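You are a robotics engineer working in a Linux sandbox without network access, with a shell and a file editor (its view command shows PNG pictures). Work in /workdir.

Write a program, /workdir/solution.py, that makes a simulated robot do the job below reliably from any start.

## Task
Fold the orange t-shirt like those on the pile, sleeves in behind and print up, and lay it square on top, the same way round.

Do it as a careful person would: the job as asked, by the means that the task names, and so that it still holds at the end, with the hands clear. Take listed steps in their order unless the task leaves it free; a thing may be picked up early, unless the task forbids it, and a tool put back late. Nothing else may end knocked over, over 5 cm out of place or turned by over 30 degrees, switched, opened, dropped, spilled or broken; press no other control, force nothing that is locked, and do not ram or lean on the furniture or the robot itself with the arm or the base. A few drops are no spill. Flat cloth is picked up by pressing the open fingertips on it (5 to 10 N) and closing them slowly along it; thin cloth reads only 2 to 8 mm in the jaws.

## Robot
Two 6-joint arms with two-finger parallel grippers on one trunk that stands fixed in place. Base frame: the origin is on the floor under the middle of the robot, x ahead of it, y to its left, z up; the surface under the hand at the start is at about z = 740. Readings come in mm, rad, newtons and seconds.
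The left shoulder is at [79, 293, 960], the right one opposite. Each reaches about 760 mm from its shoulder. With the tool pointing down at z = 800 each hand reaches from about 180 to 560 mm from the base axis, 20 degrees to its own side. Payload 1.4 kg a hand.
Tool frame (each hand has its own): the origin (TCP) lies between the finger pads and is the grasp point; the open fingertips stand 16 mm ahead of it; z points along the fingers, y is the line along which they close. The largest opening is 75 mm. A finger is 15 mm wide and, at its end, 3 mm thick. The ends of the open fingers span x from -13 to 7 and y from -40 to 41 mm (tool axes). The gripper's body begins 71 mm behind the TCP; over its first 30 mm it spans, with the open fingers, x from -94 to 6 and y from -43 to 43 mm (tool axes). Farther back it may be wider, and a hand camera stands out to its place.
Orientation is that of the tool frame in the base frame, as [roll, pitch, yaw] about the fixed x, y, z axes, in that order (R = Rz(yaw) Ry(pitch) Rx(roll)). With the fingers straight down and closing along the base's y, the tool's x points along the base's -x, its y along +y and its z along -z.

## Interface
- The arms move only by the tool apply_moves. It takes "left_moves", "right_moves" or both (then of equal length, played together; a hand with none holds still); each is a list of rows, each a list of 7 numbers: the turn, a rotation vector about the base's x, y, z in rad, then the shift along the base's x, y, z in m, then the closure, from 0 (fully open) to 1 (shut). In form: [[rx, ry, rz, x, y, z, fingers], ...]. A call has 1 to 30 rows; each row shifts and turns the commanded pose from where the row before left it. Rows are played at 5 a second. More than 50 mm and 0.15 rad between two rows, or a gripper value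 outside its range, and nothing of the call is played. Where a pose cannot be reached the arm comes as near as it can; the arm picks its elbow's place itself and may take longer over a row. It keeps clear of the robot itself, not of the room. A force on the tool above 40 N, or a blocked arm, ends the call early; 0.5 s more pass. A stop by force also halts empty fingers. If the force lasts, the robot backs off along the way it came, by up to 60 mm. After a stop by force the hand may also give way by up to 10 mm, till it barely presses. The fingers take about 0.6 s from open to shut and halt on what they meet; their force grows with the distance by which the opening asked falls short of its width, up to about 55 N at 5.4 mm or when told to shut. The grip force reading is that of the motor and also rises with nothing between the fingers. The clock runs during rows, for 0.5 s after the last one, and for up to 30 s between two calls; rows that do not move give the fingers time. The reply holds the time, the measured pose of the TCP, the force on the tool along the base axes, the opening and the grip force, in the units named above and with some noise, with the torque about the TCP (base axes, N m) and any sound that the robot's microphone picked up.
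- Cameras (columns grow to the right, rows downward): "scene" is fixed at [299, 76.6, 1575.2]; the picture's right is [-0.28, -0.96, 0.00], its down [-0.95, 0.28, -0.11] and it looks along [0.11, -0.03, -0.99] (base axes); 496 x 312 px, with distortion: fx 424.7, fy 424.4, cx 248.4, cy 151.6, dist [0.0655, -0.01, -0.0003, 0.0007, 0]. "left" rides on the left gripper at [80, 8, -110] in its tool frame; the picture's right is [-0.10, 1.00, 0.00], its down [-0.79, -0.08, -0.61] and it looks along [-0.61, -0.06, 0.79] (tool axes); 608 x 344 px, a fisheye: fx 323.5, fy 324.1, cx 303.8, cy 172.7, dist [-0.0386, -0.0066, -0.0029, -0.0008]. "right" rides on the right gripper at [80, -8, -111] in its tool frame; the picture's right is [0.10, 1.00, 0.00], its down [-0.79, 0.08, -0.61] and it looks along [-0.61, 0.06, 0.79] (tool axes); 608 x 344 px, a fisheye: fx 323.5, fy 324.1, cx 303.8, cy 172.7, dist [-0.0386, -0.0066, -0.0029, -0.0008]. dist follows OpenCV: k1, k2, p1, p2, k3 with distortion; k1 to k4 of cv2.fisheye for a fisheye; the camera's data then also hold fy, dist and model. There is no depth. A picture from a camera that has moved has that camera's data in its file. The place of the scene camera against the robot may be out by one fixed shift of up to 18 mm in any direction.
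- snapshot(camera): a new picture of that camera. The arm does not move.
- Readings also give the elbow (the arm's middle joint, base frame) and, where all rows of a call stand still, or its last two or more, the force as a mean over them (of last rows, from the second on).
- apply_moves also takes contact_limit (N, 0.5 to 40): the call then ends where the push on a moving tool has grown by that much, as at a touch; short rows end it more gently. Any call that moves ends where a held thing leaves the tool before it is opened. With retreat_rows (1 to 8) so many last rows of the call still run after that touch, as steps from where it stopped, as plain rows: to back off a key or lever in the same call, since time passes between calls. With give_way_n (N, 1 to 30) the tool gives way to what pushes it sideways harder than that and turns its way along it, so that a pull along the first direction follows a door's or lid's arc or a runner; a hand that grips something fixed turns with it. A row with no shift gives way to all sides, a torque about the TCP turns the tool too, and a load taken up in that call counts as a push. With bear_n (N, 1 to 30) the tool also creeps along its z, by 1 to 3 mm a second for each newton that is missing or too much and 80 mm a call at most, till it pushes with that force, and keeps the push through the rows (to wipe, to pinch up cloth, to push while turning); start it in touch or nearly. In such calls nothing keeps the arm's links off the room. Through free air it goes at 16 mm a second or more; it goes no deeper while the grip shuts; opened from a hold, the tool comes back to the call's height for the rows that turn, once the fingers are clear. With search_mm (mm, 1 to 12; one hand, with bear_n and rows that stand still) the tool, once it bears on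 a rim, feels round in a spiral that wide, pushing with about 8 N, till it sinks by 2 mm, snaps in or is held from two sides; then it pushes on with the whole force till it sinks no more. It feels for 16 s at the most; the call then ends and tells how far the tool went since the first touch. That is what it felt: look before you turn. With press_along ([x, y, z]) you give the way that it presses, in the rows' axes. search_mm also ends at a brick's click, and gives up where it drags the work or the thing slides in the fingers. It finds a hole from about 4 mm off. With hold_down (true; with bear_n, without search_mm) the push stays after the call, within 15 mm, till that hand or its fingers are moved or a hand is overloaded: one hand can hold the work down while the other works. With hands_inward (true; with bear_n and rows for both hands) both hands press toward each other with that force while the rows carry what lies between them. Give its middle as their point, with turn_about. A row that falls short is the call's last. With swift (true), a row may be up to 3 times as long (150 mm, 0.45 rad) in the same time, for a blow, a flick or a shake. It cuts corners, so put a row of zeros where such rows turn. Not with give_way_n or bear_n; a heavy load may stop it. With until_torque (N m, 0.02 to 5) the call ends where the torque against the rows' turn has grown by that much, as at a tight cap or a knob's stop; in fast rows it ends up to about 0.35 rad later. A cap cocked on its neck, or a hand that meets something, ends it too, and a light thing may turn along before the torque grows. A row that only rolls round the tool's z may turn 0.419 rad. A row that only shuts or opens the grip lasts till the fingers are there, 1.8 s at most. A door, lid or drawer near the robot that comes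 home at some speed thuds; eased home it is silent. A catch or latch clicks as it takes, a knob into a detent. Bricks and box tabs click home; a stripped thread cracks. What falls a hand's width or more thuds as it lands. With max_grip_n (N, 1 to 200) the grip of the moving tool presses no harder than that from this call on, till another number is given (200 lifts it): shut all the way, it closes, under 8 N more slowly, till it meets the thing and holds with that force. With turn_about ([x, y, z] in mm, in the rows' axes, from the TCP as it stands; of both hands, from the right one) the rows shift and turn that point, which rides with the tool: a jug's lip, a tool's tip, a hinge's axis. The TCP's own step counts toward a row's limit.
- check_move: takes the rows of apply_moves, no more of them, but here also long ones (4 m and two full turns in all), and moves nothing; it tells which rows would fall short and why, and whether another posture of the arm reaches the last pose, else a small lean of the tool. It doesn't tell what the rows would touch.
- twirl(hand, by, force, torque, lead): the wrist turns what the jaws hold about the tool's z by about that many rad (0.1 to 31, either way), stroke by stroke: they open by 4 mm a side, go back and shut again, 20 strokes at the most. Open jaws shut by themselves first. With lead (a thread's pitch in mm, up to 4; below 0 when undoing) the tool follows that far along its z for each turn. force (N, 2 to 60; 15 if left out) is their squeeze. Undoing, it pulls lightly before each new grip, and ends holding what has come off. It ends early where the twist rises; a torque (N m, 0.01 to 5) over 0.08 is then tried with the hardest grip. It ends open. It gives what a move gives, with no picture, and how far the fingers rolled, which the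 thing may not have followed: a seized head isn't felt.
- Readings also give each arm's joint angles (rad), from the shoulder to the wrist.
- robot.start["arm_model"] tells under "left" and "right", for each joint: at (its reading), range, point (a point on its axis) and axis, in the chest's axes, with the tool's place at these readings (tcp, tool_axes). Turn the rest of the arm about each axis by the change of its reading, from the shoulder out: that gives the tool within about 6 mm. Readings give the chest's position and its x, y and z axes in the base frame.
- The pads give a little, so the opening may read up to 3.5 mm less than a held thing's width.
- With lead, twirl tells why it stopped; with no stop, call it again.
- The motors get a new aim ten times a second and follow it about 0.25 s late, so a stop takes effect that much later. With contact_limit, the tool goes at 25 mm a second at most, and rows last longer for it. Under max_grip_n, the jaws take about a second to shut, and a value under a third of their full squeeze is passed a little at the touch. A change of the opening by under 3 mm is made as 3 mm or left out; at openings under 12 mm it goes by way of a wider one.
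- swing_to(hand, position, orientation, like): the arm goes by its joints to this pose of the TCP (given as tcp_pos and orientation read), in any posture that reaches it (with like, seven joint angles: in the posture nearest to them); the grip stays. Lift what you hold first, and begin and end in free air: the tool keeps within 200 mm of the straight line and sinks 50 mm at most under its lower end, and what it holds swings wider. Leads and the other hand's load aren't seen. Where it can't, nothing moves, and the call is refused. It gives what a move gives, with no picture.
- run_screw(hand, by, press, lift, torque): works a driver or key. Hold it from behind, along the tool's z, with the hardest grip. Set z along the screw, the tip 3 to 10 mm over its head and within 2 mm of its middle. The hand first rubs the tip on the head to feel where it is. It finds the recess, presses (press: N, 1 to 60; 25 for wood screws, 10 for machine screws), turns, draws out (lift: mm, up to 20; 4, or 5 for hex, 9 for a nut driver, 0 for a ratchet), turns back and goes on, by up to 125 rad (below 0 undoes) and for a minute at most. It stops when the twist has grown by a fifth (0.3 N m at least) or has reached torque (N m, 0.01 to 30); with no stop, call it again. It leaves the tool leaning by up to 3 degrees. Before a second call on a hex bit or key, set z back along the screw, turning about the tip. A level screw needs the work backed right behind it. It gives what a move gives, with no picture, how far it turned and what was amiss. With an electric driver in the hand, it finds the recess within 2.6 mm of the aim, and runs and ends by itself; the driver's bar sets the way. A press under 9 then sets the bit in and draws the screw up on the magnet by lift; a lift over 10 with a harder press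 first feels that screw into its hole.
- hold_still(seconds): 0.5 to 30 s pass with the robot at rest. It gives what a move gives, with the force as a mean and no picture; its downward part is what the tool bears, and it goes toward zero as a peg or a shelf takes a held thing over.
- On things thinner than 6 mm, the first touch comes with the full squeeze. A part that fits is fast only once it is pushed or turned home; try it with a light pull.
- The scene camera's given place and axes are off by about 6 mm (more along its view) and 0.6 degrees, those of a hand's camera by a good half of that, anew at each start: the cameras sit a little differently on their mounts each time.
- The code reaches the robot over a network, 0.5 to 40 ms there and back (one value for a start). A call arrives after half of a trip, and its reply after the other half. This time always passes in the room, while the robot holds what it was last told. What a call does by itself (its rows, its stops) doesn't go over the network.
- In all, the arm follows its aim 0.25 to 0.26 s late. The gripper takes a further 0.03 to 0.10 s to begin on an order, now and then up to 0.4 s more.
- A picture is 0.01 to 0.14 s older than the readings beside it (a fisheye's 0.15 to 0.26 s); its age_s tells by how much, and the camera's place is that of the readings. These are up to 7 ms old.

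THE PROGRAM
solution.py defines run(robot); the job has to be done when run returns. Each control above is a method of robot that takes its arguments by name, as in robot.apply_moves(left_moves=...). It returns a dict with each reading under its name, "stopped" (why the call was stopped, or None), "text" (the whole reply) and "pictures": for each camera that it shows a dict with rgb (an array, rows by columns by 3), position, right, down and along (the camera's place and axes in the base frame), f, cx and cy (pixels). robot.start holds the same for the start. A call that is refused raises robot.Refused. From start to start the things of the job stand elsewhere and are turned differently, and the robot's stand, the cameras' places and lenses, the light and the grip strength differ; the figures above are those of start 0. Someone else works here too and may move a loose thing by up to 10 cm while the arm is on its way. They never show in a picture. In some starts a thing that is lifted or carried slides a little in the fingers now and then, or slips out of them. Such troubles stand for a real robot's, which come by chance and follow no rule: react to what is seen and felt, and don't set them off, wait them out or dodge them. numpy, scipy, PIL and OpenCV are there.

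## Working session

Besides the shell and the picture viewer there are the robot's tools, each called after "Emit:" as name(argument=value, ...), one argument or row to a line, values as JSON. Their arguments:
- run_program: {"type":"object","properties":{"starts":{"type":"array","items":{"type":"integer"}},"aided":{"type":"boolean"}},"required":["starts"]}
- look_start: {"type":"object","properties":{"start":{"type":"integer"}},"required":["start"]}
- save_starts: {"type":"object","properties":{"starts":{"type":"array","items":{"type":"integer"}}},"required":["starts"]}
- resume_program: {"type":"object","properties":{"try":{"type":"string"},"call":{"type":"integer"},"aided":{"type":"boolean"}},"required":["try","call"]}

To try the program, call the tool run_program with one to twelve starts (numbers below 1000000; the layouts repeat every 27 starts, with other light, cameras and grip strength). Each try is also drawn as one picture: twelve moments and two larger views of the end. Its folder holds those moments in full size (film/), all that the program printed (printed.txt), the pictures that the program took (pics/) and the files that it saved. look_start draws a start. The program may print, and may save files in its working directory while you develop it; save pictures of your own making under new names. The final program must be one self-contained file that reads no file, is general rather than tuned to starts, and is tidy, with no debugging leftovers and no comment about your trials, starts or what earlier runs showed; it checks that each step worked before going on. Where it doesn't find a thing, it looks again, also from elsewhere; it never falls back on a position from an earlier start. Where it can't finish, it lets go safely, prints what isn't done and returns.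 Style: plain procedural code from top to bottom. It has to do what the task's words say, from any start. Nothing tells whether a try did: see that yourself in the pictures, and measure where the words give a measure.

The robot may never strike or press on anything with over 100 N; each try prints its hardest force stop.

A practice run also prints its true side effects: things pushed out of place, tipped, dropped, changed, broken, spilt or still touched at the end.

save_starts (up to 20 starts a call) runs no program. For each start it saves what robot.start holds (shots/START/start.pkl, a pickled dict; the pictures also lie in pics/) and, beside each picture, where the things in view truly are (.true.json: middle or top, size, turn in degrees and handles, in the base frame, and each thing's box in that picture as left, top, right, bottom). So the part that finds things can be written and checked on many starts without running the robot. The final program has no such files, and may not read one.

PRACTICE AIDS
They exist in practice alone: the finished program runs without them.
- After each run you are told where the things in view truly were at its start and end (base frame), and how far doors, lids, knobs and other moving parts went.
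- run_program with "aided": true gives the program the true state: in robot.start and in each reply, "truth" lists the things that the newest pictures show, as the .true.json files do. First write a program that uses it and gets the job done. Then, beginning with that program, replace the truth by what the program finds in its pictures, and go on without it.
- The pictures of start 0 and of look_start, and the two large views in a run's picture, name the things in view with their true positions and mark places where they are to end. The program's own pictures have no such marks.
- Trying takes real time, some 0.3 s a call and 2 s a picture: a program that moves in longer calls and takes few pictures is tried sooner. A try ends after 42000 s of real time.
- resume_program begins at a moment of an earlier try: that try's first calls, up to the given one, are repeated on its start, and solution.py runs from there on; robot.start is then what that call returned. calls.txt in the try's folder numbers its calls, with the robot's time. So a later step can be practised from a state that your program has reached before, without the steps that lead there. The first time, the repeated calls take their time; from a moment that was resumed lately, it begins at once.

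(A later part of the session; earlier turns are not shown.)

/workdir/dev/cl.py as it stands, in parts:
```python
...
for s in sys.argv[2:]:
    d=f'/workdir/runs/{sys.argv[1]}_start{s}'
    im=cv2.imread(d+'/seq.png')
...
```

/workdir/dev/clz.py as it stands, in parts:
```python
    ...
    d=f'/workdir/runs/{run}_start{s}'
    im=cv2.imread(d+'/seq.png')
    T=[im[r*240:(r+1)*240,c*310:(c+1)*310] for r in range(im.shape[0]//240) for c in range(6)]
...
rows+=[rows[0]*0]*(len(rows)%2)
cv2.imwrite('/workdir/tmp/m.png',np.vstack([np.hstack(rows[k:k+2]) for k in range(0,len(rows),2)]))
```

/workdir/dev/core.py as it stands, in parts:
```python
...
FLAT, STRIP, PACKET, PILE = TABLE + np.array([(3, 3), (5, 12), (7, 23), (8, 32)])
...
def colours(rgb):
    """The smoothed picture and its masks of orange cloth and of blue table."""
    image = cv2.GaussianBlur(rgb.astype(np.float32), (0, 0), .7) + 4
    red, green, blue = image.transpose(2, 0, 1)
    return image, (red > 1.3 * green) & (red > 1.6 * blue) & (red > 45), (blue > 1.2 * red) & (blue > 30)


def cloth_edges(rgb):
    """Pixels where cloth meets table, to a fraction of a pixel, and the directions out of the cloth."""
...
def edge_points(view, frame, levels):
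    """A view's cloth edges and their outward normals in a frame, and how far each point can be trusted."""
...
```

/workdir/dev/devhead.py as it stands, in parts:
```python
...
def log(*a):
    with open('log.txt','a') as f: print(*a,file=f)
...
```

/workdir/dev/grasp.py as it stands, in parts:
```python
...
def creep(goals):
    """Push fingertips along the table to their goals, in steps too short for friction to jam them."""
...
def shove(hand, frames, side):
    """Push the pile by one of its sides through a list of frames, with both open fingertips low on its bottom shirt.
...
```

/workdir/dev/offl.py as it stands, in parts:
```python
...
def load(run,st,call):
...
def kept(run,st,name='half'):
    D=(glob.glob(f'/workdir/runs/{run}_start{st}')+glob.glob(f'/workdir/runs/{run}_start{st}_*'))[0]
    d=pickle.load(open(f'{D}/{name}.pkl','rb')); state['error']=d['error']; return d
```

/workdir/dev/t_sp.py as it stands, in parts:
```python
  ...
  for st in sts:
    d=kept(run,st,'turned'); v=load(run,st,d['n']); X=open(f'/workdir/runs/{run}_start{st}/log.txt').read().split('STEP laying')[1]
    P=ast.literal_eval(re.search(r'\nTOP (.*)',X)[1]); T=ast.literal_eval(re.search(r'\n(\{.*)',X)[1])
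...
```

```bash
cd /workdir/runs; for s in 335 325 328; do awk '/STEP laying/{f=1} /^pinch/{f=0} f' 040_start$s/log.txt | grep -v 'creep [lr]' | cut -c1-330; done
```

```text
STEP laying the shirt on the pile
 c155 look_at t=202/1455 |l [571 362 961] e=[-2  0  5] re=1 tilt=18 op=75.0
 c158 park t=208/1463 |l [284 441 925] e=[ 4  1 -5] re=1 tilt=1 op=75.0
{'name': 'orange t-shirt', 'centre': [617.0, 248.0, 752.0], 'corners': [[494.0, 315.0, 743.0], [527.0, 136.0, 746.0], [726.0, 175.0, 760.0], [691.0, 358.0, 746.0]], 'top_z': 775.0, 'own_corners': [[518.0, 286.0, 765.0], [546.0, 168.0, 764.0], [585.0, 280.0, 755.0], [588.0, 222.0, 754.0]], 'lies_open': 0.29, 'neck': [503.0, 224.0
MEASURE [ 713.4  260.3 -169.3] 219 186
KEEP turned call 159
 c160 clasp t=214/1471 |l [472 288 859] e=[-4 -3  2] re=1 tilt=60 op=36.9 |r [508 148 858] e=[ 1 -2  1] re=2 tilt=60 op=39.7
 c161 clasp t=215/1472 |l [474 291 820] e=[-2  0 -1] re=1 tilt=60 op=36.9 |r [508 152 823] e=[1 2 2] re=0 tilt=60 op=39.7
 c162 clasp t=216/1473 |l [475 292 804] e=[-1  1 -1] re=0 tilt=60 op=36.9 |r [508 153 807] e=[1 3 2] re=0 tilt=60 op=39.7
   offset left -5.008134646063159
   offset left 2.704174980019355
   offset left -1.1951447368910841
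   offset left 0.15542102982629807
   offset right 49.453020966407564
   offset right None
   offset right 2.306966395993161
   offset right None
 c166 clasp t=218/1479 |l [483 295 774] e=[2 0 1] re=0 tilt=60 op=36.9 |r [455 141 769] e=[-1  1 -4] re=1 tilt=60 op=39.7
 c167 touch_down t=219/1481 |l [483 295 759] e=[  0   0 -15] re=0 tilt=60 op=36.9 |r [454 140 758] e=[ -1  -1 -11] re=0 tilt=60 op=39.7
 c168 touch_down t=221/1483 |l [486 295 757] e=[ 3  0 -2] re=2 tilt=62 op=36.9 |r [456 142 757] e=[2 2 0] re=2 tilt=62 op=39.7
 c171 creep t=222/1495 |l [498 295 757] e=[-2  0  0] re=1 tilt=62 op=36.9 |r [464 150 757] e=[-5  4  0] re=1 tilt=62 op=39.7
 c172 creep t=223/1509 |l [513 295 757] e=[2 0 0] re=0 tilt=62 op=36.9 |r [475 157 757] e=[-3  3  0] re=1 tilt=62 op=39.7
 c173 creep t=224/1527 |l [526 294 757] e=[-1 -1  0] re=0 tilt=62 op=36.9 |r [488 161 757] e=[-1  2  0] re=0 tilt=62 op=39.7
 c174 creep t=225/1546 |l [542 294 757] e=[2 0 0] re=0 tilt=62 op=36.9 |r [502 164 757] e=[0 1 0] re=0 tilt=62 op=39.7
 c175 creep t=227/1570 |r [514 164 757] e=[1 0 0] re=0 tilt=62 op=39.7
 c178 clasp t=228/1621 |l [552 297 747] e=[  5  -2 -10] re=1 tilt=63 op=7.8 |r [523 155 745] e=[  3  -5 -12] re=1 tilt=61 op=4.7
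   held left [ 60. -30.] 7.8
   held right [59. 21.] 4.7
STEP laying the shirt on the pile
 c156 look_at t=198/1485 |l [584 365 964] e=[-3  2  6] re=2 tilt=15 op=74.9
 c159 park t=203/1494 |l [283 438 924] e=[ 3 -2 -6] re=2 tilt=1 op=74.9
{'name': 'orange t-shirt', 'centre': [622.0, 240.0, 752.0], 'corners': [[504.0, 323.0, 743.0], [513.0, 141.0, 746.0], [720.0, 151.0, 759.0], [712.0, 339.0, 763.0]], 'top_z': 780.0, 'own_corners': [[535.0, 304.0, 764.0], [542.0, 179.0, 764.0], [582.0, 281.0, 752.0], [600.0, 230.0, 757.0]], 'lies_open': 0.29, 'neck': [501.0, 232.0
MEASURE [ 723.6  246.8 -176.9] 227 187
KEEP turned call 160
 c161 clasp t=208/1502 |l [480 304 856] e=[-4 -2  0] re=1 tilt=59 op=36.9 |r [507 161 859] e=[ 4 -6  3] re=0 tilt=60 op=37.1
 c162 clasp t=209/1503 |l [484 305 820] e=[ 0 -1 -1] re=0 tilt=60 op=36.9 |r [501 167 817] e=[-2  0 -4] re=1 tilt=59 op=37.1
 c163 clasp t=210/1504 |l [484 306 806] e=[0 0 2] re=0 tilt=60 op=36.9 |r [504 170 809] e=[1 4 5] re=1 tilt=61 op=37.1
   offset left -12.10992840207144
   offset left -1.3061455323196682
   offset left 0.8016116014475294
   offset left -0.07409522668058477
   offset right 49.4337657436306
   offset right None
   offset right -0.49905077427619204
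   offset right None
 c167 clasp t=212/1510 |l [495 306 773] e=[0 1 1] re=0 tilt=60 op=36.9 |r [457 168 777] e=[3 4 4] re=1 tilt=60 op=37.1
 c168 touch_down t=214/1517 |l [497 306 764] e=[ 2  0 -9] re=1 tilt=61 op=36.8 |r [455 165 762] e=[ -2  -3 -14] re=0 tilt=60 op=36.9
 c169 touch_down t=215/1530 |l [499 306 764] e=[2 0 0] re=1 tilt=63 op=36.7 |r [457 167 762] e=[2 1 0] re=2 tilt=62 op=36.9
 c172 creep t=217/1547 |l [510 306 764] e=[-3  2  0] re=0 tilt=63 op=36.8 |r [463 176 762] e=[-8  6  0] re=1 tilt=62 op=36.8
 c173 creep t=218/1568 |l [525 305 764] e=[1 2 0] re=0 tilt=63 op=36.7 |r [474 183 762] e=[-3  6  0] re=1 tilt=62 op=36.9
 c174 creep t=219/1592 |l [540 302 765] e=[1 0 0] re=0 tilt=62 op=36.8 |r [488 183 762] e=[0 2 0] re=0 tilt=62 op=36.8
 c175 creep t=220/1616 |l [555 297 765] e=[ 2 -1  0] re=0 tilt=63 op=36.7 |r [502 183 762] e=[0 2 0] re=0 tilt=63 op=36.9
 c176 creep t=221/1642 |r [513 181 762] e=[0 1 0] re=0 tilt=63 op=36.9
 c179 clasp t=223/1689 |l [560 299 752] e=[  0  -3 -12] re=1 tilt=62 op=8.7 |r [526 167 749] e=[  7 -10 -13] re=2 tilt=62 op=3.2
   held left [ 55. -30.] 8.7
   held right [62. 18.] 3.2
 c182 clasp t=225/1738 |r [530 171 764] e=[7 3 3] re=2 tilt=64 op=37.4
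 c183 touch_down t=226/1781 |r [531 171 763] e=[ 1  0 -2] re=0 tilt=64 op=37.6
 c186 creep t=228/1819 |r [535 180 762] e=[-3 -3  0] re=1 tilt=63 op=37.6
 c189 clasp t=229/1872 |r [540 180 752] e=[ -2   4 -11] re=2 tilt=63 op=4.3
   held left [ 55. -30.] 8.7
   held right [77. 31.] 4.3
STEP laying the shirt on the pile
 c179 look_at t=221/1471 |l [573 371 959] e=[-2  2  3] re=1 tilt=18 op=75.0
 c182 park t=226/1479 |l [283 439 925] e=[ 3 -1 -5] re=1 tilt=0 op=75.0
{'name': 'orange t-shirt', 'centre': [618.0, 249.0, 752.0], 'corners': [[490.0, 315.0, 743.0], [528.0, 136.0, 747.0], [734.0, 175.0, 752.0], [688.0, 359.0, 749.0]], 'top_z': 789.0, 'own_corners': [[526.0, 282.0, 758.0], [548.0, 169.0, 759.0], [584.0, 285.0, 756.0], [594.0, 230.0, 755.0]], 'lies_open': 0.29, 'neck': [502.0, 224.0
MEASURE [ 717.4  267.9 -168.5] 222 189
KEEP turned call 183
 c184 clasp t=232/1487 |l [474 293 859] e=[-4 -3  2] re=1 tilt=59 op=37.9 |r [518 148 860] e=[ 4 -5  4] re=0 tilt=60 op=37.8
 c185 clasp t=232/1488 |l [478 296 819] e=[ 0  0 -1] re=0 tilt=60 op=37.9 |r [512 152 817] e=[-2 -1 -3] re=1 tilt=59 op=37.8
 c186 clasp t=233/1489 |l [477 296 804] e=[-1  1  0] re=0 tilt=60 op=37.9 |r [514 155 806] e=[0 1 2] re=0 tilt=60 op=37.8
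   offset left 2.6441975345136353
   offset left 3.26893543599793
   offset left -1.1961845091361987
   offset left 0.1905490278638573
   offset right None
   offset right -20.39420649363054
   offset right -3.8660538227628263
   offset right 0.5223663502524043
 c190 clasp t=235/1498 |l [475 298 773] e=[ 0 -1  1] re=0 tilt=60 op=37.9 |r [515 176 773] e=[1 2 1] re=1 tilt=60 op=37.8
 c191 touch_down t=236/1518 |l [476 298 758] e=[  0   0 -15] re=0 tilt=60 op=37.9 |r [518 180 773] e=[ 3  4 -1] re=2 tilt=62 op=37.7
 c192 touch_down t=238/1542 |l [480 298 757] e=[ 4  0 -1] re=2 tilt=62 op=37.9 |r [522 185 772] e=[ 4  5 -1] re=2 tilt=64 op=37.7
 c195 creep t=239/1570 |l [491 298 757] e=[-2  0  0] re=1 tilt=62 op=37.8 |r [531 191 772] e=[-4  3  0] re=1 tilt=65 op=37.7
 c196 creep t=240/1596 |l [506 298 757] e=[ 1 -1  0] re=0 tilt=62 op=37.8 |r [546 195 772] e=[1 1 0] re=0 tilt=65 op=37.7
 c197 creep t=241/1622 |l [521 298 757] e=[ 0 -1  0] re=0 tilt=63 op=37.8 |r [561 197 772] e=[1 1 0] re=0 tilt=66 op=37.7
 c198 creep t=242/1647 |l [535 297 757] e=[ 0 -2  0] re=1 tilt=63 op=37.8 |r [573 196 773] e=[ 2 -1  0] re=0 tilt=66 op=37.7
 c201 clasp t=244/1692 |l [544 302 744] e=[  4   0 -13] re=0 tilt=63 op=2.9 |r [572 194 758] e=[ -6   1 -14] re=2 tilt=65 op=2.4
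   held left [ 58. -30.] 2.9
   held right [52. 28.] 2.4
 c204 clasp t=246/1736 |l [548 302 758] e=[6 3 1] re=2 tilt=64 op=37.7 |r [578 196 774] e=[9 0 4] re=2 tilt=67 op=37.4
 c205 touch_down t=247/1774 |l [548 302 757] e=[ 0  0 -1] re=1 tilt=65 op=37.5 |r [579 197 773] e=[ 0  1 -2] re=0 tilt=67 op=37.4
 c208 creep t=249/1809 |l [555 302 757] e=[-4  9  0] re=1 tilt=65 op=37.5 |r [589 202 773] e=[ 4 -6  0] re=1 tilt=67 op=37.4
 c209 creep t=250/1838 |l [558 299 757] e=[-1  5  0] re=1 tilt=65 op=37.7
 c210 creep t=251/1865 |l [558 299 757] e=[ 6 -4  0] re=0 tilt=65 op=37.7
 c213 clasp t=253/1914 |l [556 298 743] e=[ -7  -6 -14] re=2 tilt=64 op=5.5 |r [590 198 758] e=[-10   3 -15] re=2 tilt=66 op=3.4
   held left [ 69. -36.] 5.5
   held right [70. 28.] 3.4
 c216 clasp t=254/1961 |r [593 202 774] e=[6 2 4] re=2 tilt=68 op=37.2
 c217 touch_down t=256/2001 |r [594 203 773] e=[ 1  2 -2] re=0 tilt=68 op=37.2
 c220 creep t=257/2037 |r [601 211 773] e=[ 1 -3  0] re=0 tilt=68 op=37.2
 c223 clasp t=259/2079 |r [601 209 759] e=[ -7   1 -15] re=1 tilt=67 op=4.3
   held left [ 70. -35.] 5.5
   held right [82. 36.] 4.3
```

```bash
cd /workdir/dev; cat > sight.py <<'EOF'
import sys,re,ast,glob,numpy as np
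np.set_printoptions(precision=1,suppress=True,linewidth=200)
rows={'left':[],'right':[]}
for D in sorted(sum((glob.glob(f'/workdir/runs/{r}_start*') for r in sys.argv[1:]),[])):
    X=open(D+'/log.txt').read()
    if 'STEP laying' not in X: continue
    X=X.split('STEP laying')[1].split('STEP putting')[0]
    if 'held right' not in X: continue
    X=X[:X.index('held right')]; s=D[-12:]
    for h in 'left','right':
        o=[None if v=='None' else float(v) for v in re.findall(r'offset %s (\S+)'%h,X)]
        z=float(re.search(r'\|%s \[(.*?)\]'%h[0],re.search(r' c\d+ creep.*\|%s.*'%h[0],X)[0])[1].split()[2])
        s+=f' {h} z{z:.0f} '+' '.join('  -' if v is None else f'{v:3.0f}' for v in o)
        rows[h].append([z,(o[0] or 0)+(o[2] or 0),(o[1] or 0)+(o[3] or 0)])
    print(s)
for h,A in rows.items():
    A=np.array(A); A=A[abs(A[:,1])<35]; print(h,A.mean(0),A.std(0),np.corrcoef(A.T)[0].round(2),np.polyfit(A[:,0],A[:,1],1),np.polyfit(A[:,0],A[:,2],1))
EOF
python3 sight.py 037 038 039 040
```

```text
Traceback (most recent call last):
  File "/workdir/dev/sight.py", line 12, in <module>
    z=float(re.search(r'\|%s \[(.*?)\]'%h[0],re.search(r' c\d+ creep.*\|%s.*'%h[0],X)[0])[1].split()[2])
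                                             ~~~~~~~~~~~~~~~~~~~~~~~~~~~~~~~~~~~~~~~~^^^
TypeError: 'NoneType' object is not subscriptable
```

```bash
cd /workdir/dev; python3 sight.py 038 039 040
```

```text
038_start270 left z767 -11   -  -0   - right z756  25   8  -4   0
038_start271 left z764  -2   -   0   - right z769  -1 -13   6  -1
038_start273 left z765  -4  -3   2  -0 right z766   9 -13   6  -2
038_start274 left z764 -11  -3   1  -0 right z766  -1 -12   5  -1
038_start276 left z762   -   -   -   - right z755  22   7  -3   1
038_start277 left z763  -8   2  -1   0 right z770   1  -7   3  -0
038_start278 left z757  -1   3  -1   0 right z766  -0 -15   8  -0
038_start279 left z764  -7  10  -5  -0 right z760  -2 -10   4  -1
038_start280 left z765 -13  -1   1  -0 right z762   1  -8   3  -1
038_start281 left z756  -6   -  -0   - right z762   6  -6   3  -1
038_start282 left z762  -9   0  -0   0 right z768   7 -13   5  -2
038_start283 left z762  -4   -   0   - right z766 -10 -18   6  -1
039_start297 left z760   5  -9   4   3 right z760  15  -5   2  -1
039_start298 left z764 -10   1  -0   0 right z766   5 -12   5  -1
039_start300 left z761   1   2  -1   0 right z766   3 -16  10  -1
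039_start301 left z759   6   6  -3   1 right z769   1 -12   5  -1
039_start303 left z764 -12  -2   1  -0 right z758  -3  -8   4  -0
039_start304 left z764  -7  -1   0  -0 right z761  13  -5   3  -1
039_start305 left z764  -8  -3   1  -0 right z770  -2 -11   4  -1
039_start306 left z761   1  16  -7   2 right z761  -2 -15   6  -1
039_start307 left z763  -2  16  -8   1 right z763  -3 -13   5  -0
039_start308 left z758  -9   5  -2   1 right z766   3 -14   6  -2
039_start309 left z763  -7   3  -1   0 right z766   5  -5   2  -1
039_start310 left z758  -2  12  -6   1 right z757   0 -12   5  -0
040_start324 left z762  -1   0  -0   0 right z759  10  -1   1  -0
040_start325 left z764 -12  -1   1  -0 right z762  49   -  -0   -
040_start327 left z762   1  -0   0  -0 right z770  -3 -12   5  -0
040_start328 left z757   3   3  -1   0 right z772   - -20  -4   1
040_start330 left z766  -9   -   0   - right z765   5  -8   4  -1
040_start331 left z763   7   3  -2   0 right z764  -0 -12   6  -1
040_start332 left z764  -8  -4   2  -0 right z765  10  -4   3  -0
040_start333 left z760 -10   3  -1   0 right z761   - -17  -2   1
040_start334 left z763  -7  14  -7   0 right z763  -2 -10   4  -0
040_start335 left z757  -5   3  -1   0 right z757  49   -   2   -
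040_start336 left z760  -5   2  -1   0 right z765   2  -9   4  -1
040_start337 left z758  -5   8  -4   1 right z758  -2 -14   6  -2
left [761.8  -5.9   2.6] [2.8 5.4 5.6] [ 1.  -0.3 -0.3] [ -0.6 417.8] [ -0.6 446.9]
right [763.9   6.9 -10.5] [4.3 6.1 6.3] [ 1.  -0.3 -0.5] [ -0.5 381. ] [ -0.8 591.4]
```

```bash
cd /workdir/dev; cat offl.py; grep -n 'snapshot' /workdir/runs/040_start335/calls.txt | sed -n '/16[0-9]/p' | head; ls /workdir/runs/040_start335/pics | sed -n '40,70p' | tr '\n' ' '
```

```text
import glob,json,numpy as np,cv2,sys,pickle
for f in ('devhead.py','core.py','grasp.py'): exec(open('/workdir/dev/'+f).read())
def log(*a): print(*a)
def load(run,st,call):
    D=(glob.glob(f'/workdir/runs/{run}_start{st}')+glob.glob(f'/workdir/runs/{run}_start{st}_*'))[0]
    calls=[int(l.split()[0]) for l in open(D+'/calls.txt') if 'snapshot' in l]; pics=[p for p in sorted(glob.glob(D+'/pics/*.png')) if '/000_' not in p]
    calls=calls[len(calls)-len(pics):]; f=pics[calls.index(call) if call>0 else call]
    v=json.load(open(f[:-4]+'.json')); v['rgb']=cv2.imread(f)[...,::-1].copy(); v['camera']=cam=f[:-4].split('_')[-1]; state['tints']={cam:[]}; v['rgb']=balanced(cam,v['rgb']); v['axes']=np.array([v['right'],v['down'],v['along']]).T; v['position']=np.array(v['position'])
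    px,o=cloth_edges(v['rgb']); v['edge'],v['next']=rays(v,px),rays(v,px+o[:,::-1]*[-1,1])
    if cam in SIDE:
        s=SIDE[cam]; M=np.array([[-.1*s,1,0],[-.79,-.08*s,-.61],[-.61,-.06*s,.79]]).T; U,_,V=np.linalg.svd(v['axes']@M.T); R=U@V
        v['posture']=joints(cam,v['position']-R@[80,8*s,-110]+R@TIP,R)
    return v
def kept(run,st,name='half'):
    D=(glob.glob(f'/workdir/runs/{run}_start{st}')+glob.glob(f'/workdir/runs/{run}_start{st}_*'))[0]
    d=pickle.load(open(f'{D}/{name}.pkl','rb')); state['error']=d['error']; return d
118:118 161.6 s snapshot
121:121 164.1 s snapshot
124:124 166.2 s snapshot
127:127 168.2 s snapshot
163:163 215.5 s snapshot
164:164 215.6 s snapshot
165:165 215.7 s snapshot
169:169 220.6 s snapshot
053_scene.png 054_scene.json 054_scene.png 058_scene.json 058_scene.png 059_left.json 059_left.png 073_scene.json 073_scene.png 077_left.json 077_left.png 079_scene.json 079_scene.png 084_scene.json 084_scene.png 085_left.json 085_left.png 086_right.json 086_right.png 097_left.json 097_left.png 098_right.json 098_right.png 105_left.json 105_left.png 108_scene.json 108_scene.png 121_left.json 121_left.png 123_scene.json 123_scene.png 
```

```bash
cd /workdir/dev; cat > sv.py <<'EOF'
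from offl import *
import re
run=sys.argv[1]; T=[]
for st in sys.argv[2:]:
    d=kept(run,st,'turned'); X=open(f'/workdir/runs/{run}_start{st}/log.txt').read().split('STEP laying')[1]
    n=int(re.findall(r' c(\d+) clasp',X)[2]); row=[]
    for k,h in (2,'left'),(3,'right'):
        v=load(run,st,n+k); assert v['camera']==h
        im=np.clip(255*(v['rgb']/np.percentile(v['rgb'][...,0],92)*.8)**.7,0,255).astype(np.uint8); im=cv2.resize(im,None,fx=2,fy=2)
        px,o=cloth_edges(v['rgb']); P,N,tr=edge_points(v,d['frame'],PACKET)
        for p,nn in zip(px,N): cv2.circle(im,tuple((2*p+.5).astype(int)),2,(0,255,0) if nn[0]>.75 else (255,255,0) if abs(nn[1])>.75 else (255,0,255),-1)
        row.append(im[:520,380:830])
    r=np.hstack(row); cv2.putText(r,st,(3,15),0,.6,(255,255,0),2); T.append(r)
T+=[T[0]*0]*(len(T)%2)
cv2.imwrite('/workdir/tmp/m.png',np.vstack([np.hstack(T[k:k+2]) for k in range(0,len(T),2)])[...,::-1])
EOF
python3 sv.py 040 335 325 328 331 324 333
```

```text
(no output)
```

View /workdir/tmp/m.png

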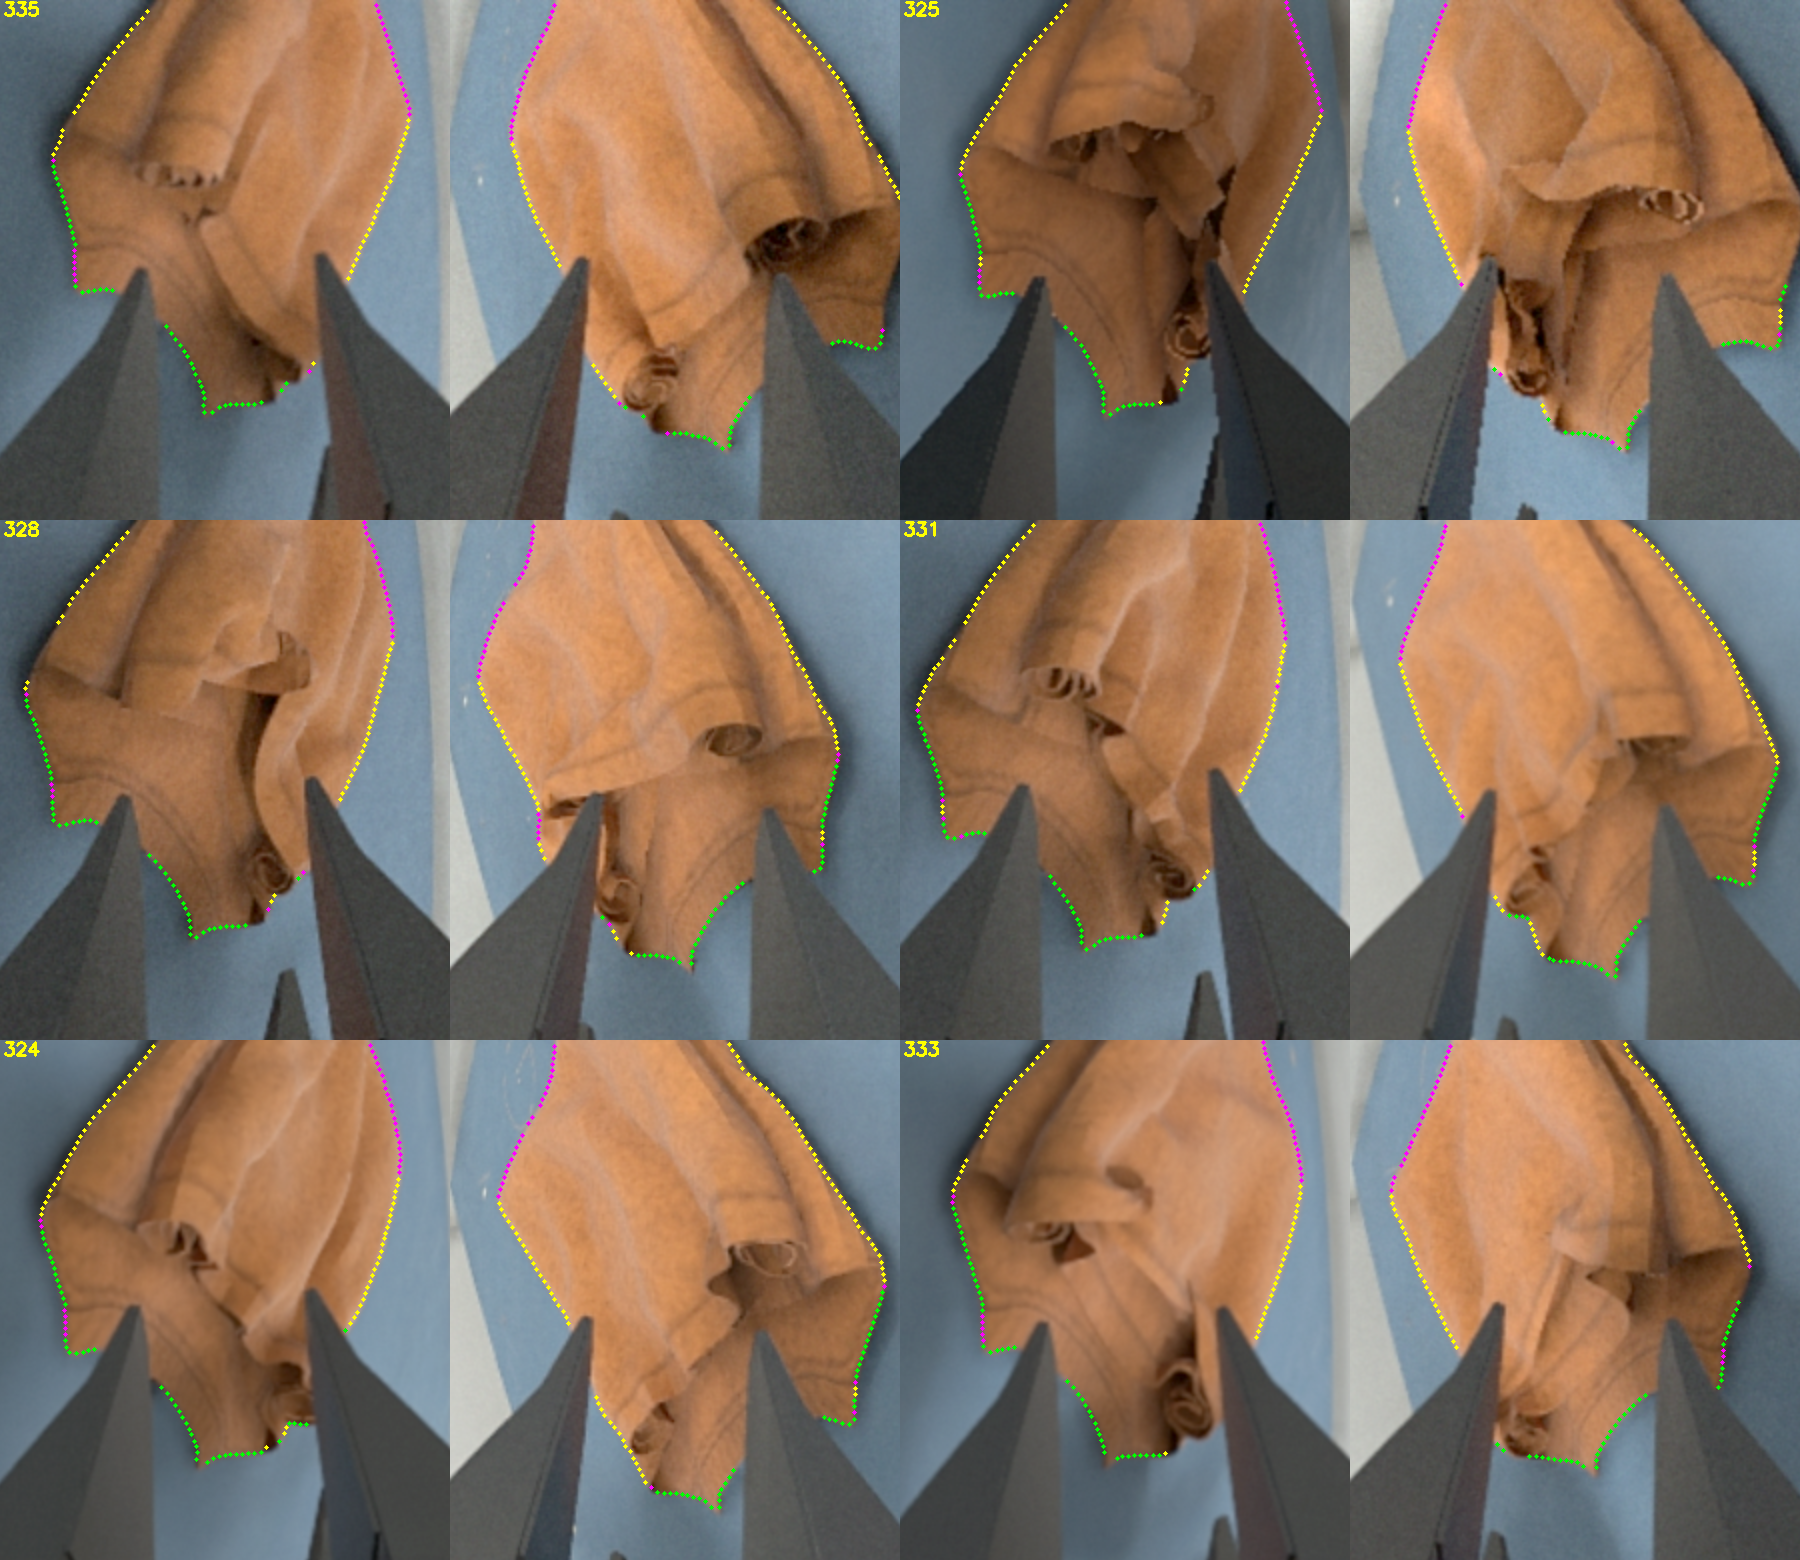

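```bash
cd /workdir/dev; cat > t_dark.py <<'EOF'
from offl import *
import re
for st in '335','325','333','324':
    d=kept('040',st,'turned'); X=open(f'/workdir/runs/040_start{st}/log.txt').read().split('STEP laying')[1]
    n=int(re.findall(r' c(\d+) clasp',X)[2]); v=load('040',st,n+3); im,c,t=colours(v['rgb'])
    y={'335':120,'325':115,'333':122,'324':150}[st]; xs=np.where(c[y])[0]; x=xs.max()
    print(st,x,im[y,x-9:x+14:2].round().astype(int).tolist(), 'table median',np.median(im[t],0))
EOF
python3 t_dark.py
```

```text
335 416 [[57, 32, 16], [58, 32, 16], [65, 39, 21], [68, 41, 22], [60, 36, 20], [38, 27, 21], [20, 21, 23], [20, 27, 29], [26, 32, 36], [28, 36, 41], [31, 42, 47], [35, 47, 53]] table median [55.1 69.7 80.6]
325 414 [[71, 41, 21], [67, 38, 19], [60, 32, 15], [58, 33, 16], [57, 34, 18], [44, 27, 18], [19, 16, 16], [14, 17, 19], [17, 21, 24], [21, 26, 31], [25, 31, 36], [30, 37, 43]] table median [43.  54.5 63.2]
333 387 [[79, 46, 23], [76, 44, 22], [68, 38, 20], [63, 36, 20], [55, 33, 20], [36, 27, 24], [23, 25, 27], [23, 28, 31], [26, 30, 35], [31, 37, 43], [36, 44, 51], [39, 48, 55]] table median [63.1 79.4 92.3]
324 398 [[118, 71, 39], [116, 70, 39], [114, 67, 38], [117, 70, 40], [105, 67, 42], [57, 46, 39], [32, 40, 47], [37, 47, 55], [40, 51, 60], [44, 56, 66], [53, 67, 77], [61, 77, 88]] table median [ 83.9 106.3 123.5]
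```

```bash
cd /workdir/runs; awk '/STEP drawing/{f=1} /STEP laying/{f=0} f' 040_start335/log.txt | cut -c1-200;  awk '/STEP putting/{f=1} f' 040_start335/log.txt | cut -c1-200; cd ../dev; cat > pm.py <<'EOF'
import cv2,numpy as np,sys,glob
rows=[]
for s in sys.argv[2:]:
    d=f'/workdir/runs/{sys.argv[1]}_start{s}'
    im=cv2.imread(d+'/seq.png')
    T=[im[r*240:(r+1)*240,c*310:(c+1)*310] for r in range(im.shape[0]//240) for c in range(6)]
    T=[t for t in T if t.any()]
    row=np.hstack(T[2:4]+T[-2:]); cv2.putText(row,s,(3,15),0,.6,(0,255,255),2); rows.append(row)
cv2.imwrite('/workdir/tmp/m.png',np.vstack(rows))
EOF
python3 pm.py 040 335 336 327
```

```text
STEP drawing the pile near
 c119 look_at t=163/1377 |r [ 319 -358 1002] e=[-3  2  2] re=1 tilt=1 op=75.0
 c122 look_at t=165/1381 |r [ 322 -336  999] e=[-2 -2 -1] re=1 tilt=1 op=75.0
pile [ 345.7 -334.9  -14. ] 0.9
 c125 look_at t=167/1385 |r [ 324 -329  999] e=[-2  1 -1] re=1 tilt=1 op=75.0
pile [ 347.  -334.8  -14.1] 0.9037037037037037
 c128 park t=170/1390 |r [ 285 -439  931] e=[5 1 1] re=1 tilt=0 op=75.0
fetch -5 [ 458.  -362.6  -14.1] [  70.3  416.5 -138.1   35. ]
PILE error -95 -208 -49.1
 c129 shove t=173/1395 |r [ 442 -497  870] e=[-3  0  2] re=1 tilt=5 op=75.0
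 c130 shove t=174/1397 |r [ 448 -501  783] e=[ 3 -5  5] re=1 tilt=6 op=75.0
 c131 shove t=175/1399 |r [ 445 -498  751] e=[ 0 -1 -2] re=1 tilt=6 op=75.0
 c132 shove t=176/1400 |r [ 447 -464  739] e=[ -6   2 -13] re=2 tilt=7 op=75.0
 c133 shove t=178/1405 |r [ 490 -404  754] e=[ 4 -3 10] re=2 tilt=6 op=75.0
 c134 shove t=179/1412 |r [ 501 -333  752] e=[ 1 -3  4] re=0 tilt=6 op=75.0
 c135 shove t=181/1417 |r [ 503 -258  751] e=[ 3 -1  3] re=0 tilt=6 op=75.0
 c136 shove t=183/1421 |r [ 494 -211  751] e=[ 3 -1  3] re=1 tilt=5 op=74.7
 c137 shove t=183/1423 |r [ 494 -211  750] e=[ 3 -1  2] re=1 tilt=5 op=74.7
 c140 shove t=184/1428 |r [ 495 -216  751] e=[-12  17  -3] re=3 tilt=9 op=75.0
 c141 shove t=185/1430 |r [ 505 -235  848] e=[ -2  -2 -20] re=1 tilt=6 op=75.0
 c142 look_at t=188/1433 |r [ 289 -149 1006] e=[ 6 -3  6] re=1 tilt=1 op=75.0
 c145 look_at t=191/1437 |r [ 310 -219 1001] e=[-3  1  1] re=0 tilt=0 op=75.0
pile [ 333.8 -214.1   37.4] 0.64
 c148 look_at t=192/1441 |r [ 314 -229 1001] e=[-3 -2  1] re=0 tilt=0 op=75.0
pile [ 333.3 -214.7   37.5] 0.6377952755905512
 c151 look_at t=194/1444 |r [ 316 -228  999] e=[ 0 -1 -1] re=0 tilt=0 op=75.0
pile [ 332.1 -214.4   37.5] 0.640625
 c154 park t=198/1450 |r [ 282 -440  933] e=[2 0 3] re=1 tilt=1 op=75.0
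PILE error 1 -9 2.5
STEP putting the pile back
PILE error -87 203 51.6
 c215 shove t=276/3139 |r [358 -24 862] e=[ 1  3 -6] re=1 tilt=6 op=75.0
 c216 shove t=278/3140 |r [361 -24 791] e=[ 4  3 13] re=2 tilt=6 op=75.0
 c217 shove t=278/3141 |r [357 -27 751] e=[ 0 -1 -2] re=1 tilt=6 op=75.0
 c218 shove t=279/3146 |r [371 -52 743] e=[-6  0 -8] re=2 tilt=7 op=75.0
 c219 shove t=281/3174 |r [437 -92 752] e=[1 4 6] re=2 tilt=6 op=75.0
 c220 shove t=283/3199 |r [ 479 -151  751] e=[5 5 3] re=1 tilt=5 op=75.0
 c221 shove t=285/3226 |r [ 500 -222  752] e=[4 1 4] re=1 tilt=5 op=75.0
 c222 shove t=286/3246 |r [ 507 -263  752] e=[5 6 4] re=1 tilt=5 op=75.0
 c223 shove t=287/3256 |r [ 506 -267  751] e=[4 2 3] re=1 tilt=5 op=75.0
 c226 shove t=288/3271 |r [ 505 -261  752] e=[ -4 -19  -2] re=3 tilt=8 op=75.0
 c227 shove t=289/3280 |r [ 500 -244  845] e=[ -9  -3 -23] re=3 tilt=8 op=75.0
 c228 look_at t=292/3283 |r [ 327 -358 1007] e=[4 1 7] re=1 tilt=1 op=75.0
 c231 look_at t=294/3287 |r [ 312 -379 1014] e=[-2  1  1] re=1 tilt=2 op=75.0
pile [ 339.1 -374.9    9.7] 0.30973451327433627
 c234 park t=297/3292 |r [ 277 -440  936] e=[-3  0  6] re=1 tilt=1 op=75.0
PILE error -8 5 23.8
 c235 look_at t=298/3294 |r [ 312 -376 1006] e=[ 0  0 -6] re=2 tilt=3 op=75.0
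{'name': 'orange t-shirt', 'centre': [447.0, -356.0, 793.0], 'corners': [[340.0, -435.0, 782.0], [531.0, -459.0, 800.0], [570.0, -288.0, 791.0], [374.0, -246.0, 782.0]], 'top_z': 821.0, 'own_corners':
PILE now in seen frame [50. 41.] -26.7 771.0
RESULT corners [[-8, -117], [182, -84], [169, 91], [-30, 74]] own [[170, 75], [164, -59], [62, 20], [96, -42]] neck [178.   7.] top 821.0
 c238 look_at t=302/3300 |r [ 409 -278  962] e=[-4 -1  4] re=1 tilt=0 op=75.0
STEP leaving the shirt square on the pile
 c241 look_at t=306/3305 |r [ 315 -376 1012] e=[ 7  1 -2] re=1 tilt=3 op=75.0
 c244 park t=309/3309 |l [278 439 933] e=[-2 -1  3] re=0 tilt=0 op=72.8 |r [ 280 -441  933] e=[ 0 -1  3] re=1 tilt=1 op=75.0
CHECK print (array([6.5, 0.4]), np.float64(-1.1079419597536457))
```

View /workdir/tmp/m.png

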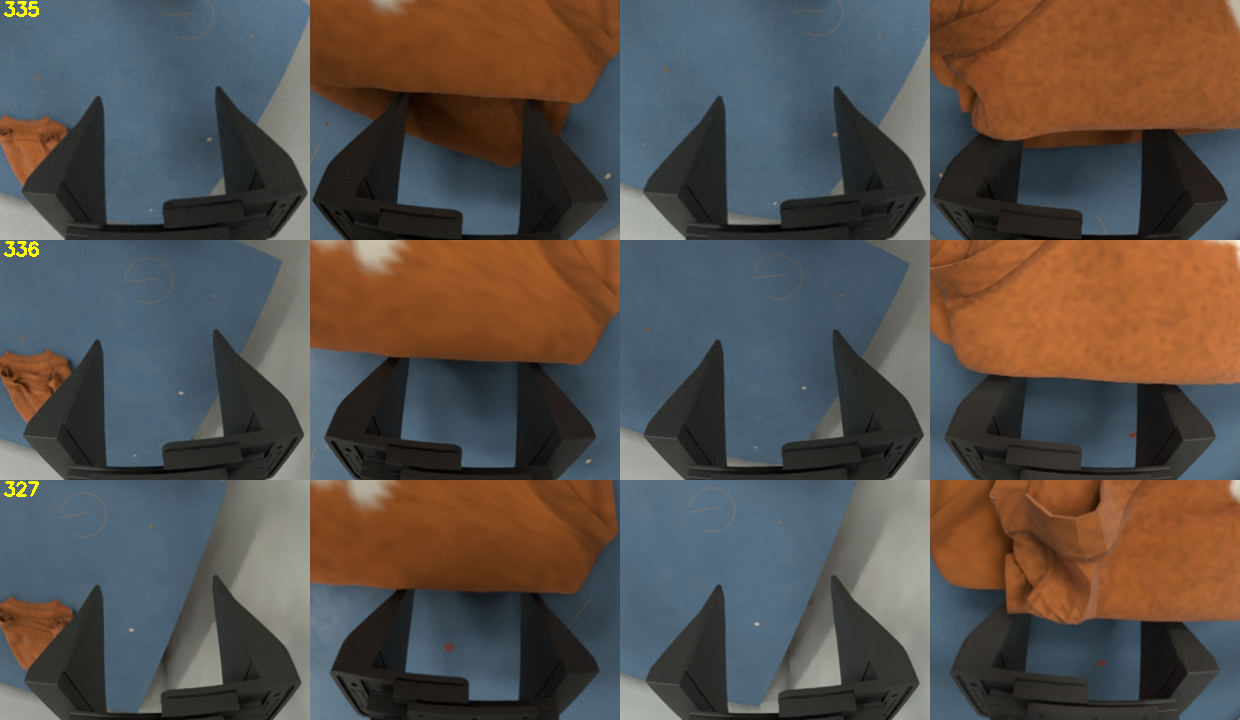

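```bash
cd /workdir/dev; cat > shz.py <<'EOF'
import sys,re,glob,numpy as np
for D in sorted(sum((glob.glob(f'/workdir/runs/{r}_start*') for r in sys.argv[1:]),[])):
    X=open(D+'/log.txt').read(); s=D[-12:]
    for blk in re.findall(r'PILE error[^\n]*\n((?: c\d+ shove[^\n]*\n(?:   !![^\n]*\n)*)+)',X):
        z=[int(p.split()[2]) for p in re.findall(r'\|r \[(.*?)\]',blk)]; s+='  | '+' '.join(str(v-740) for v in z[2:-2])
    H=X.split('STEP folding in the right')[1]; sc=[int(p.split()[2])-740 for p in re.findall(r'(?:scoop|touch_down).*\|r \[(.*?)\]',H)]
    print(s,'  touch',min(sc),'share',re.findall(r'\npile \[.*?\] (\d\.\d?\d?)',X.split('STEP laying')[0])[-1])
EOF
python3 shz.py 038 039 040
```

```text
038_start270  | 18 2 5 12 10 4 6 7  | 18 6 6 7 8 8 8 8   touch 1 share 0.93
038_start271  | 14 7 6 5 5 6 6  | 15 9 7 6 6 5 6   touch 7 share 0.84
038_start273  | 15 4 4 4 6 8 8 8  | 11 3 2 6 7 7 16 12   touch 1 share 0.94
038_start274  | 13 9 7 10 8  | 17 14 15 16 15  | 13 10 2 2 5 6   touch 0 share 0.93
038_start276  | 17 15 -3 4 7 8 7  | 16 17 13 14 14  | 16 12 -2 4 7 8 8  | 18 14 15 16 15   touch -1 share 0.82
038_start277  | 13 7 6 7 6 8 11  | 11 8 8 7 10 12 12   touch 9 share 0.90
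038_start278  | 12 4 4 7 8 8 8  | 16 14 13 14 14  | 12 4 4 8 8 9 9   touch 2 share 0.90
038_start279  | 17 2 9 7 8 9 9  | 9 0 3 6 7 7 7   touch 0 share 0.99
038_start280  | 12 -1 4 8 7 8 8  | 12 2 3 6 7 7 7   touch 2 share 0.93
038_start281  | 11 0 16 16 15 13  | 11 0 2 5 17 17 16   touch -3 share 0.62
038_start282  | 17 13 10 7 4 4 4  | 13 8 11 8 8 10 9   touch 5 share 0.91
038_start283  | 8 3 2 6 8 7 7 7  | 8 4 4 5 8 10 6 6   touch 4 share 0.94
039_start297  | 13 3 6 7 9 8 7 8  | 9 0 2 5 7 7 7   touch 4 share 0.90
039_start298  | 15 4 7 7 7 8 8  | 15 5 5 8 7 8 8   touch 5 share 0.87
039_start300  | 14 3 4 7 7 8 7 7  | 7 3 2 3 3 4 10 10   touch 2 share 0.90
039_start301  | 12 8 8 9 8  | 15 16 15 16 16  | 19 17 2 2 4 6   touch 1 share 0.93
039_start303  | 13 14 1 3 8 7 7  | 17 16 15 15 15  | 12 9 0 6 6 9 9  | 18 19 14 13 13   touch 3 share 0.80
039_start304  | 13 3 5 7 7 8 9  | 15 1 5 7 8 8 8   touch 1 share 0.93
039_start305  | 12 5 4 7 7 9 8  | 17 16 15 15 15  | 12 10 5 4 7 9 9   touch 3 share 0.92
039_start306  | 9 5 7 8 7 8 8  | 11 4 6 8 7 9 8   touch 0 share 0.96
039_start307  | 16 2 6 6 8 8 8 8  | 7 1 0 3 6 7 8 8   touch 2 share 0.97
039_start308  | 12 4 13 8 8 8 8  | 13 8 12 7 7 7 7  | 12 4 3 5 5   touch 1 share 0.89
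039_start309  | 13 10 8 1 1 3 4  | 11 5 17 18 17 17 16  | 15 12 1 2 2   touch 1 share 0.87
039_start310  | 14 1 5 10 8 8 8 9  | 19 8 6 11 7 9 6 6   touch -4 share 0.99
040_start324  | 8 0 3 6 8 8 8 7  | 8 0 2 6 6 7 14 14   touch 3 share 0.89
040_start325  | 17 2 6 7 8 8 8  | 13 3 4 6 8 7 8   touch 2 share 0.92
040_start327  | 14 6 5 5 7 7 8 8  | 11 6 7 6 11 9 9 9   touch 4 share 0.97
040_start328  | 12 8 7 9 8  | 16 14 15 16 16  | 10 12 6 5 7 9  | 66 61 11 8 9   touch 4 share 0.85
040_start330  | 15 14 8 6 8 11 11  | 16 16 16 16 16  | 12 5 3 6 9 7 7  | 16 13 13 14 11   touch 6 share 0.96
040_start331  | 15 4 5 5 7 9 10  | 25 8 12 8 8 8 8   touch 4 share 0.92
040_start332  | 14 1 8 7 9 8 9  | 16 14 14 15 15  | 8 10 -1 1 6 7 7   touch -3 share 0.84
040_start333  | 18 3 8 8 9 7 8  | 13 7 4 5 6 7 9   touch 1 share 0.94
040_start334  | 14 -1 4 6 7 8 8  | 7 1 3 7 8 7 8   touch 2 share 0.97
040_start335  | 11 -1 14 12 11 11 10  | 11 3 12 11 12 12 11   touch -9 share 0.64
040_start336  | 14 14 8 2 2 1 2  | 12 3 17 5 5 7 7   touch 2 share 0.88
040_start337  | 15 4 8 8 9 8 7 7  | 5 -3 4 7 9 10 4 5   touch -3 share 0.99
```

```bash
cd /workdir/dev; cat ends.py; python3 - <<'EOF'
import glob,cv2,numpy as np
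T=[]
for s in 324,330,333,334,337,325:
    P=sorted(glob.glob(f'/workdir/runs/040_start{s}/pics/*_right.png'))
    im=cv2.imread(P[-2]); im=np.clip(255*(im/np.percentile(im[...,2],95)*.85)**.8,0,255).astype(np.uint8)
    im=cv2.resize(im[:300,110:500],None,fx=1.6,fy=1.6,interpolation=cv2.INTER_CUBIC); cv2.putText(im,str(s),(3,15),0,.6,(0,255,255),2); T.append(im)
cv2.imwrite('/workdir/tmp/m.png',np.vstack([np.hstack(T[:3]),np.hstack(T[3:])]))
EOF
ls /workdir/runs/040_start324/pics | tail -8
```

```text
import glob,sys
from PIL import Image, ImageDraw
run=sys.argv[1]; ims=[]
for st in sys.argv[2:]:
    P=sorted(glob.glob(f'/workdir/runs/{run}_start{st}/pics/*right.png'))
    i=Image.open(P[-1]).convert('RGB').crop((130,20,480,320)); ImageDraw.Draw(i).text((3,3),st,fill=(255,255,0)); ims.append(i)
n=min(5,len(ims)); W=Image.new('RGB',(350*n,300*((len(ims)+n-1)//n)))
for k,i in enumerate(ims): W.paste(i,(350*(k%n),300*(k//n)))
W.save('/workdir/tmp/m.png')
271_right.json
271_right.png
275_right.json
275_right.png
278_right.json
278_right.png
281_right.json
281_right.png
```

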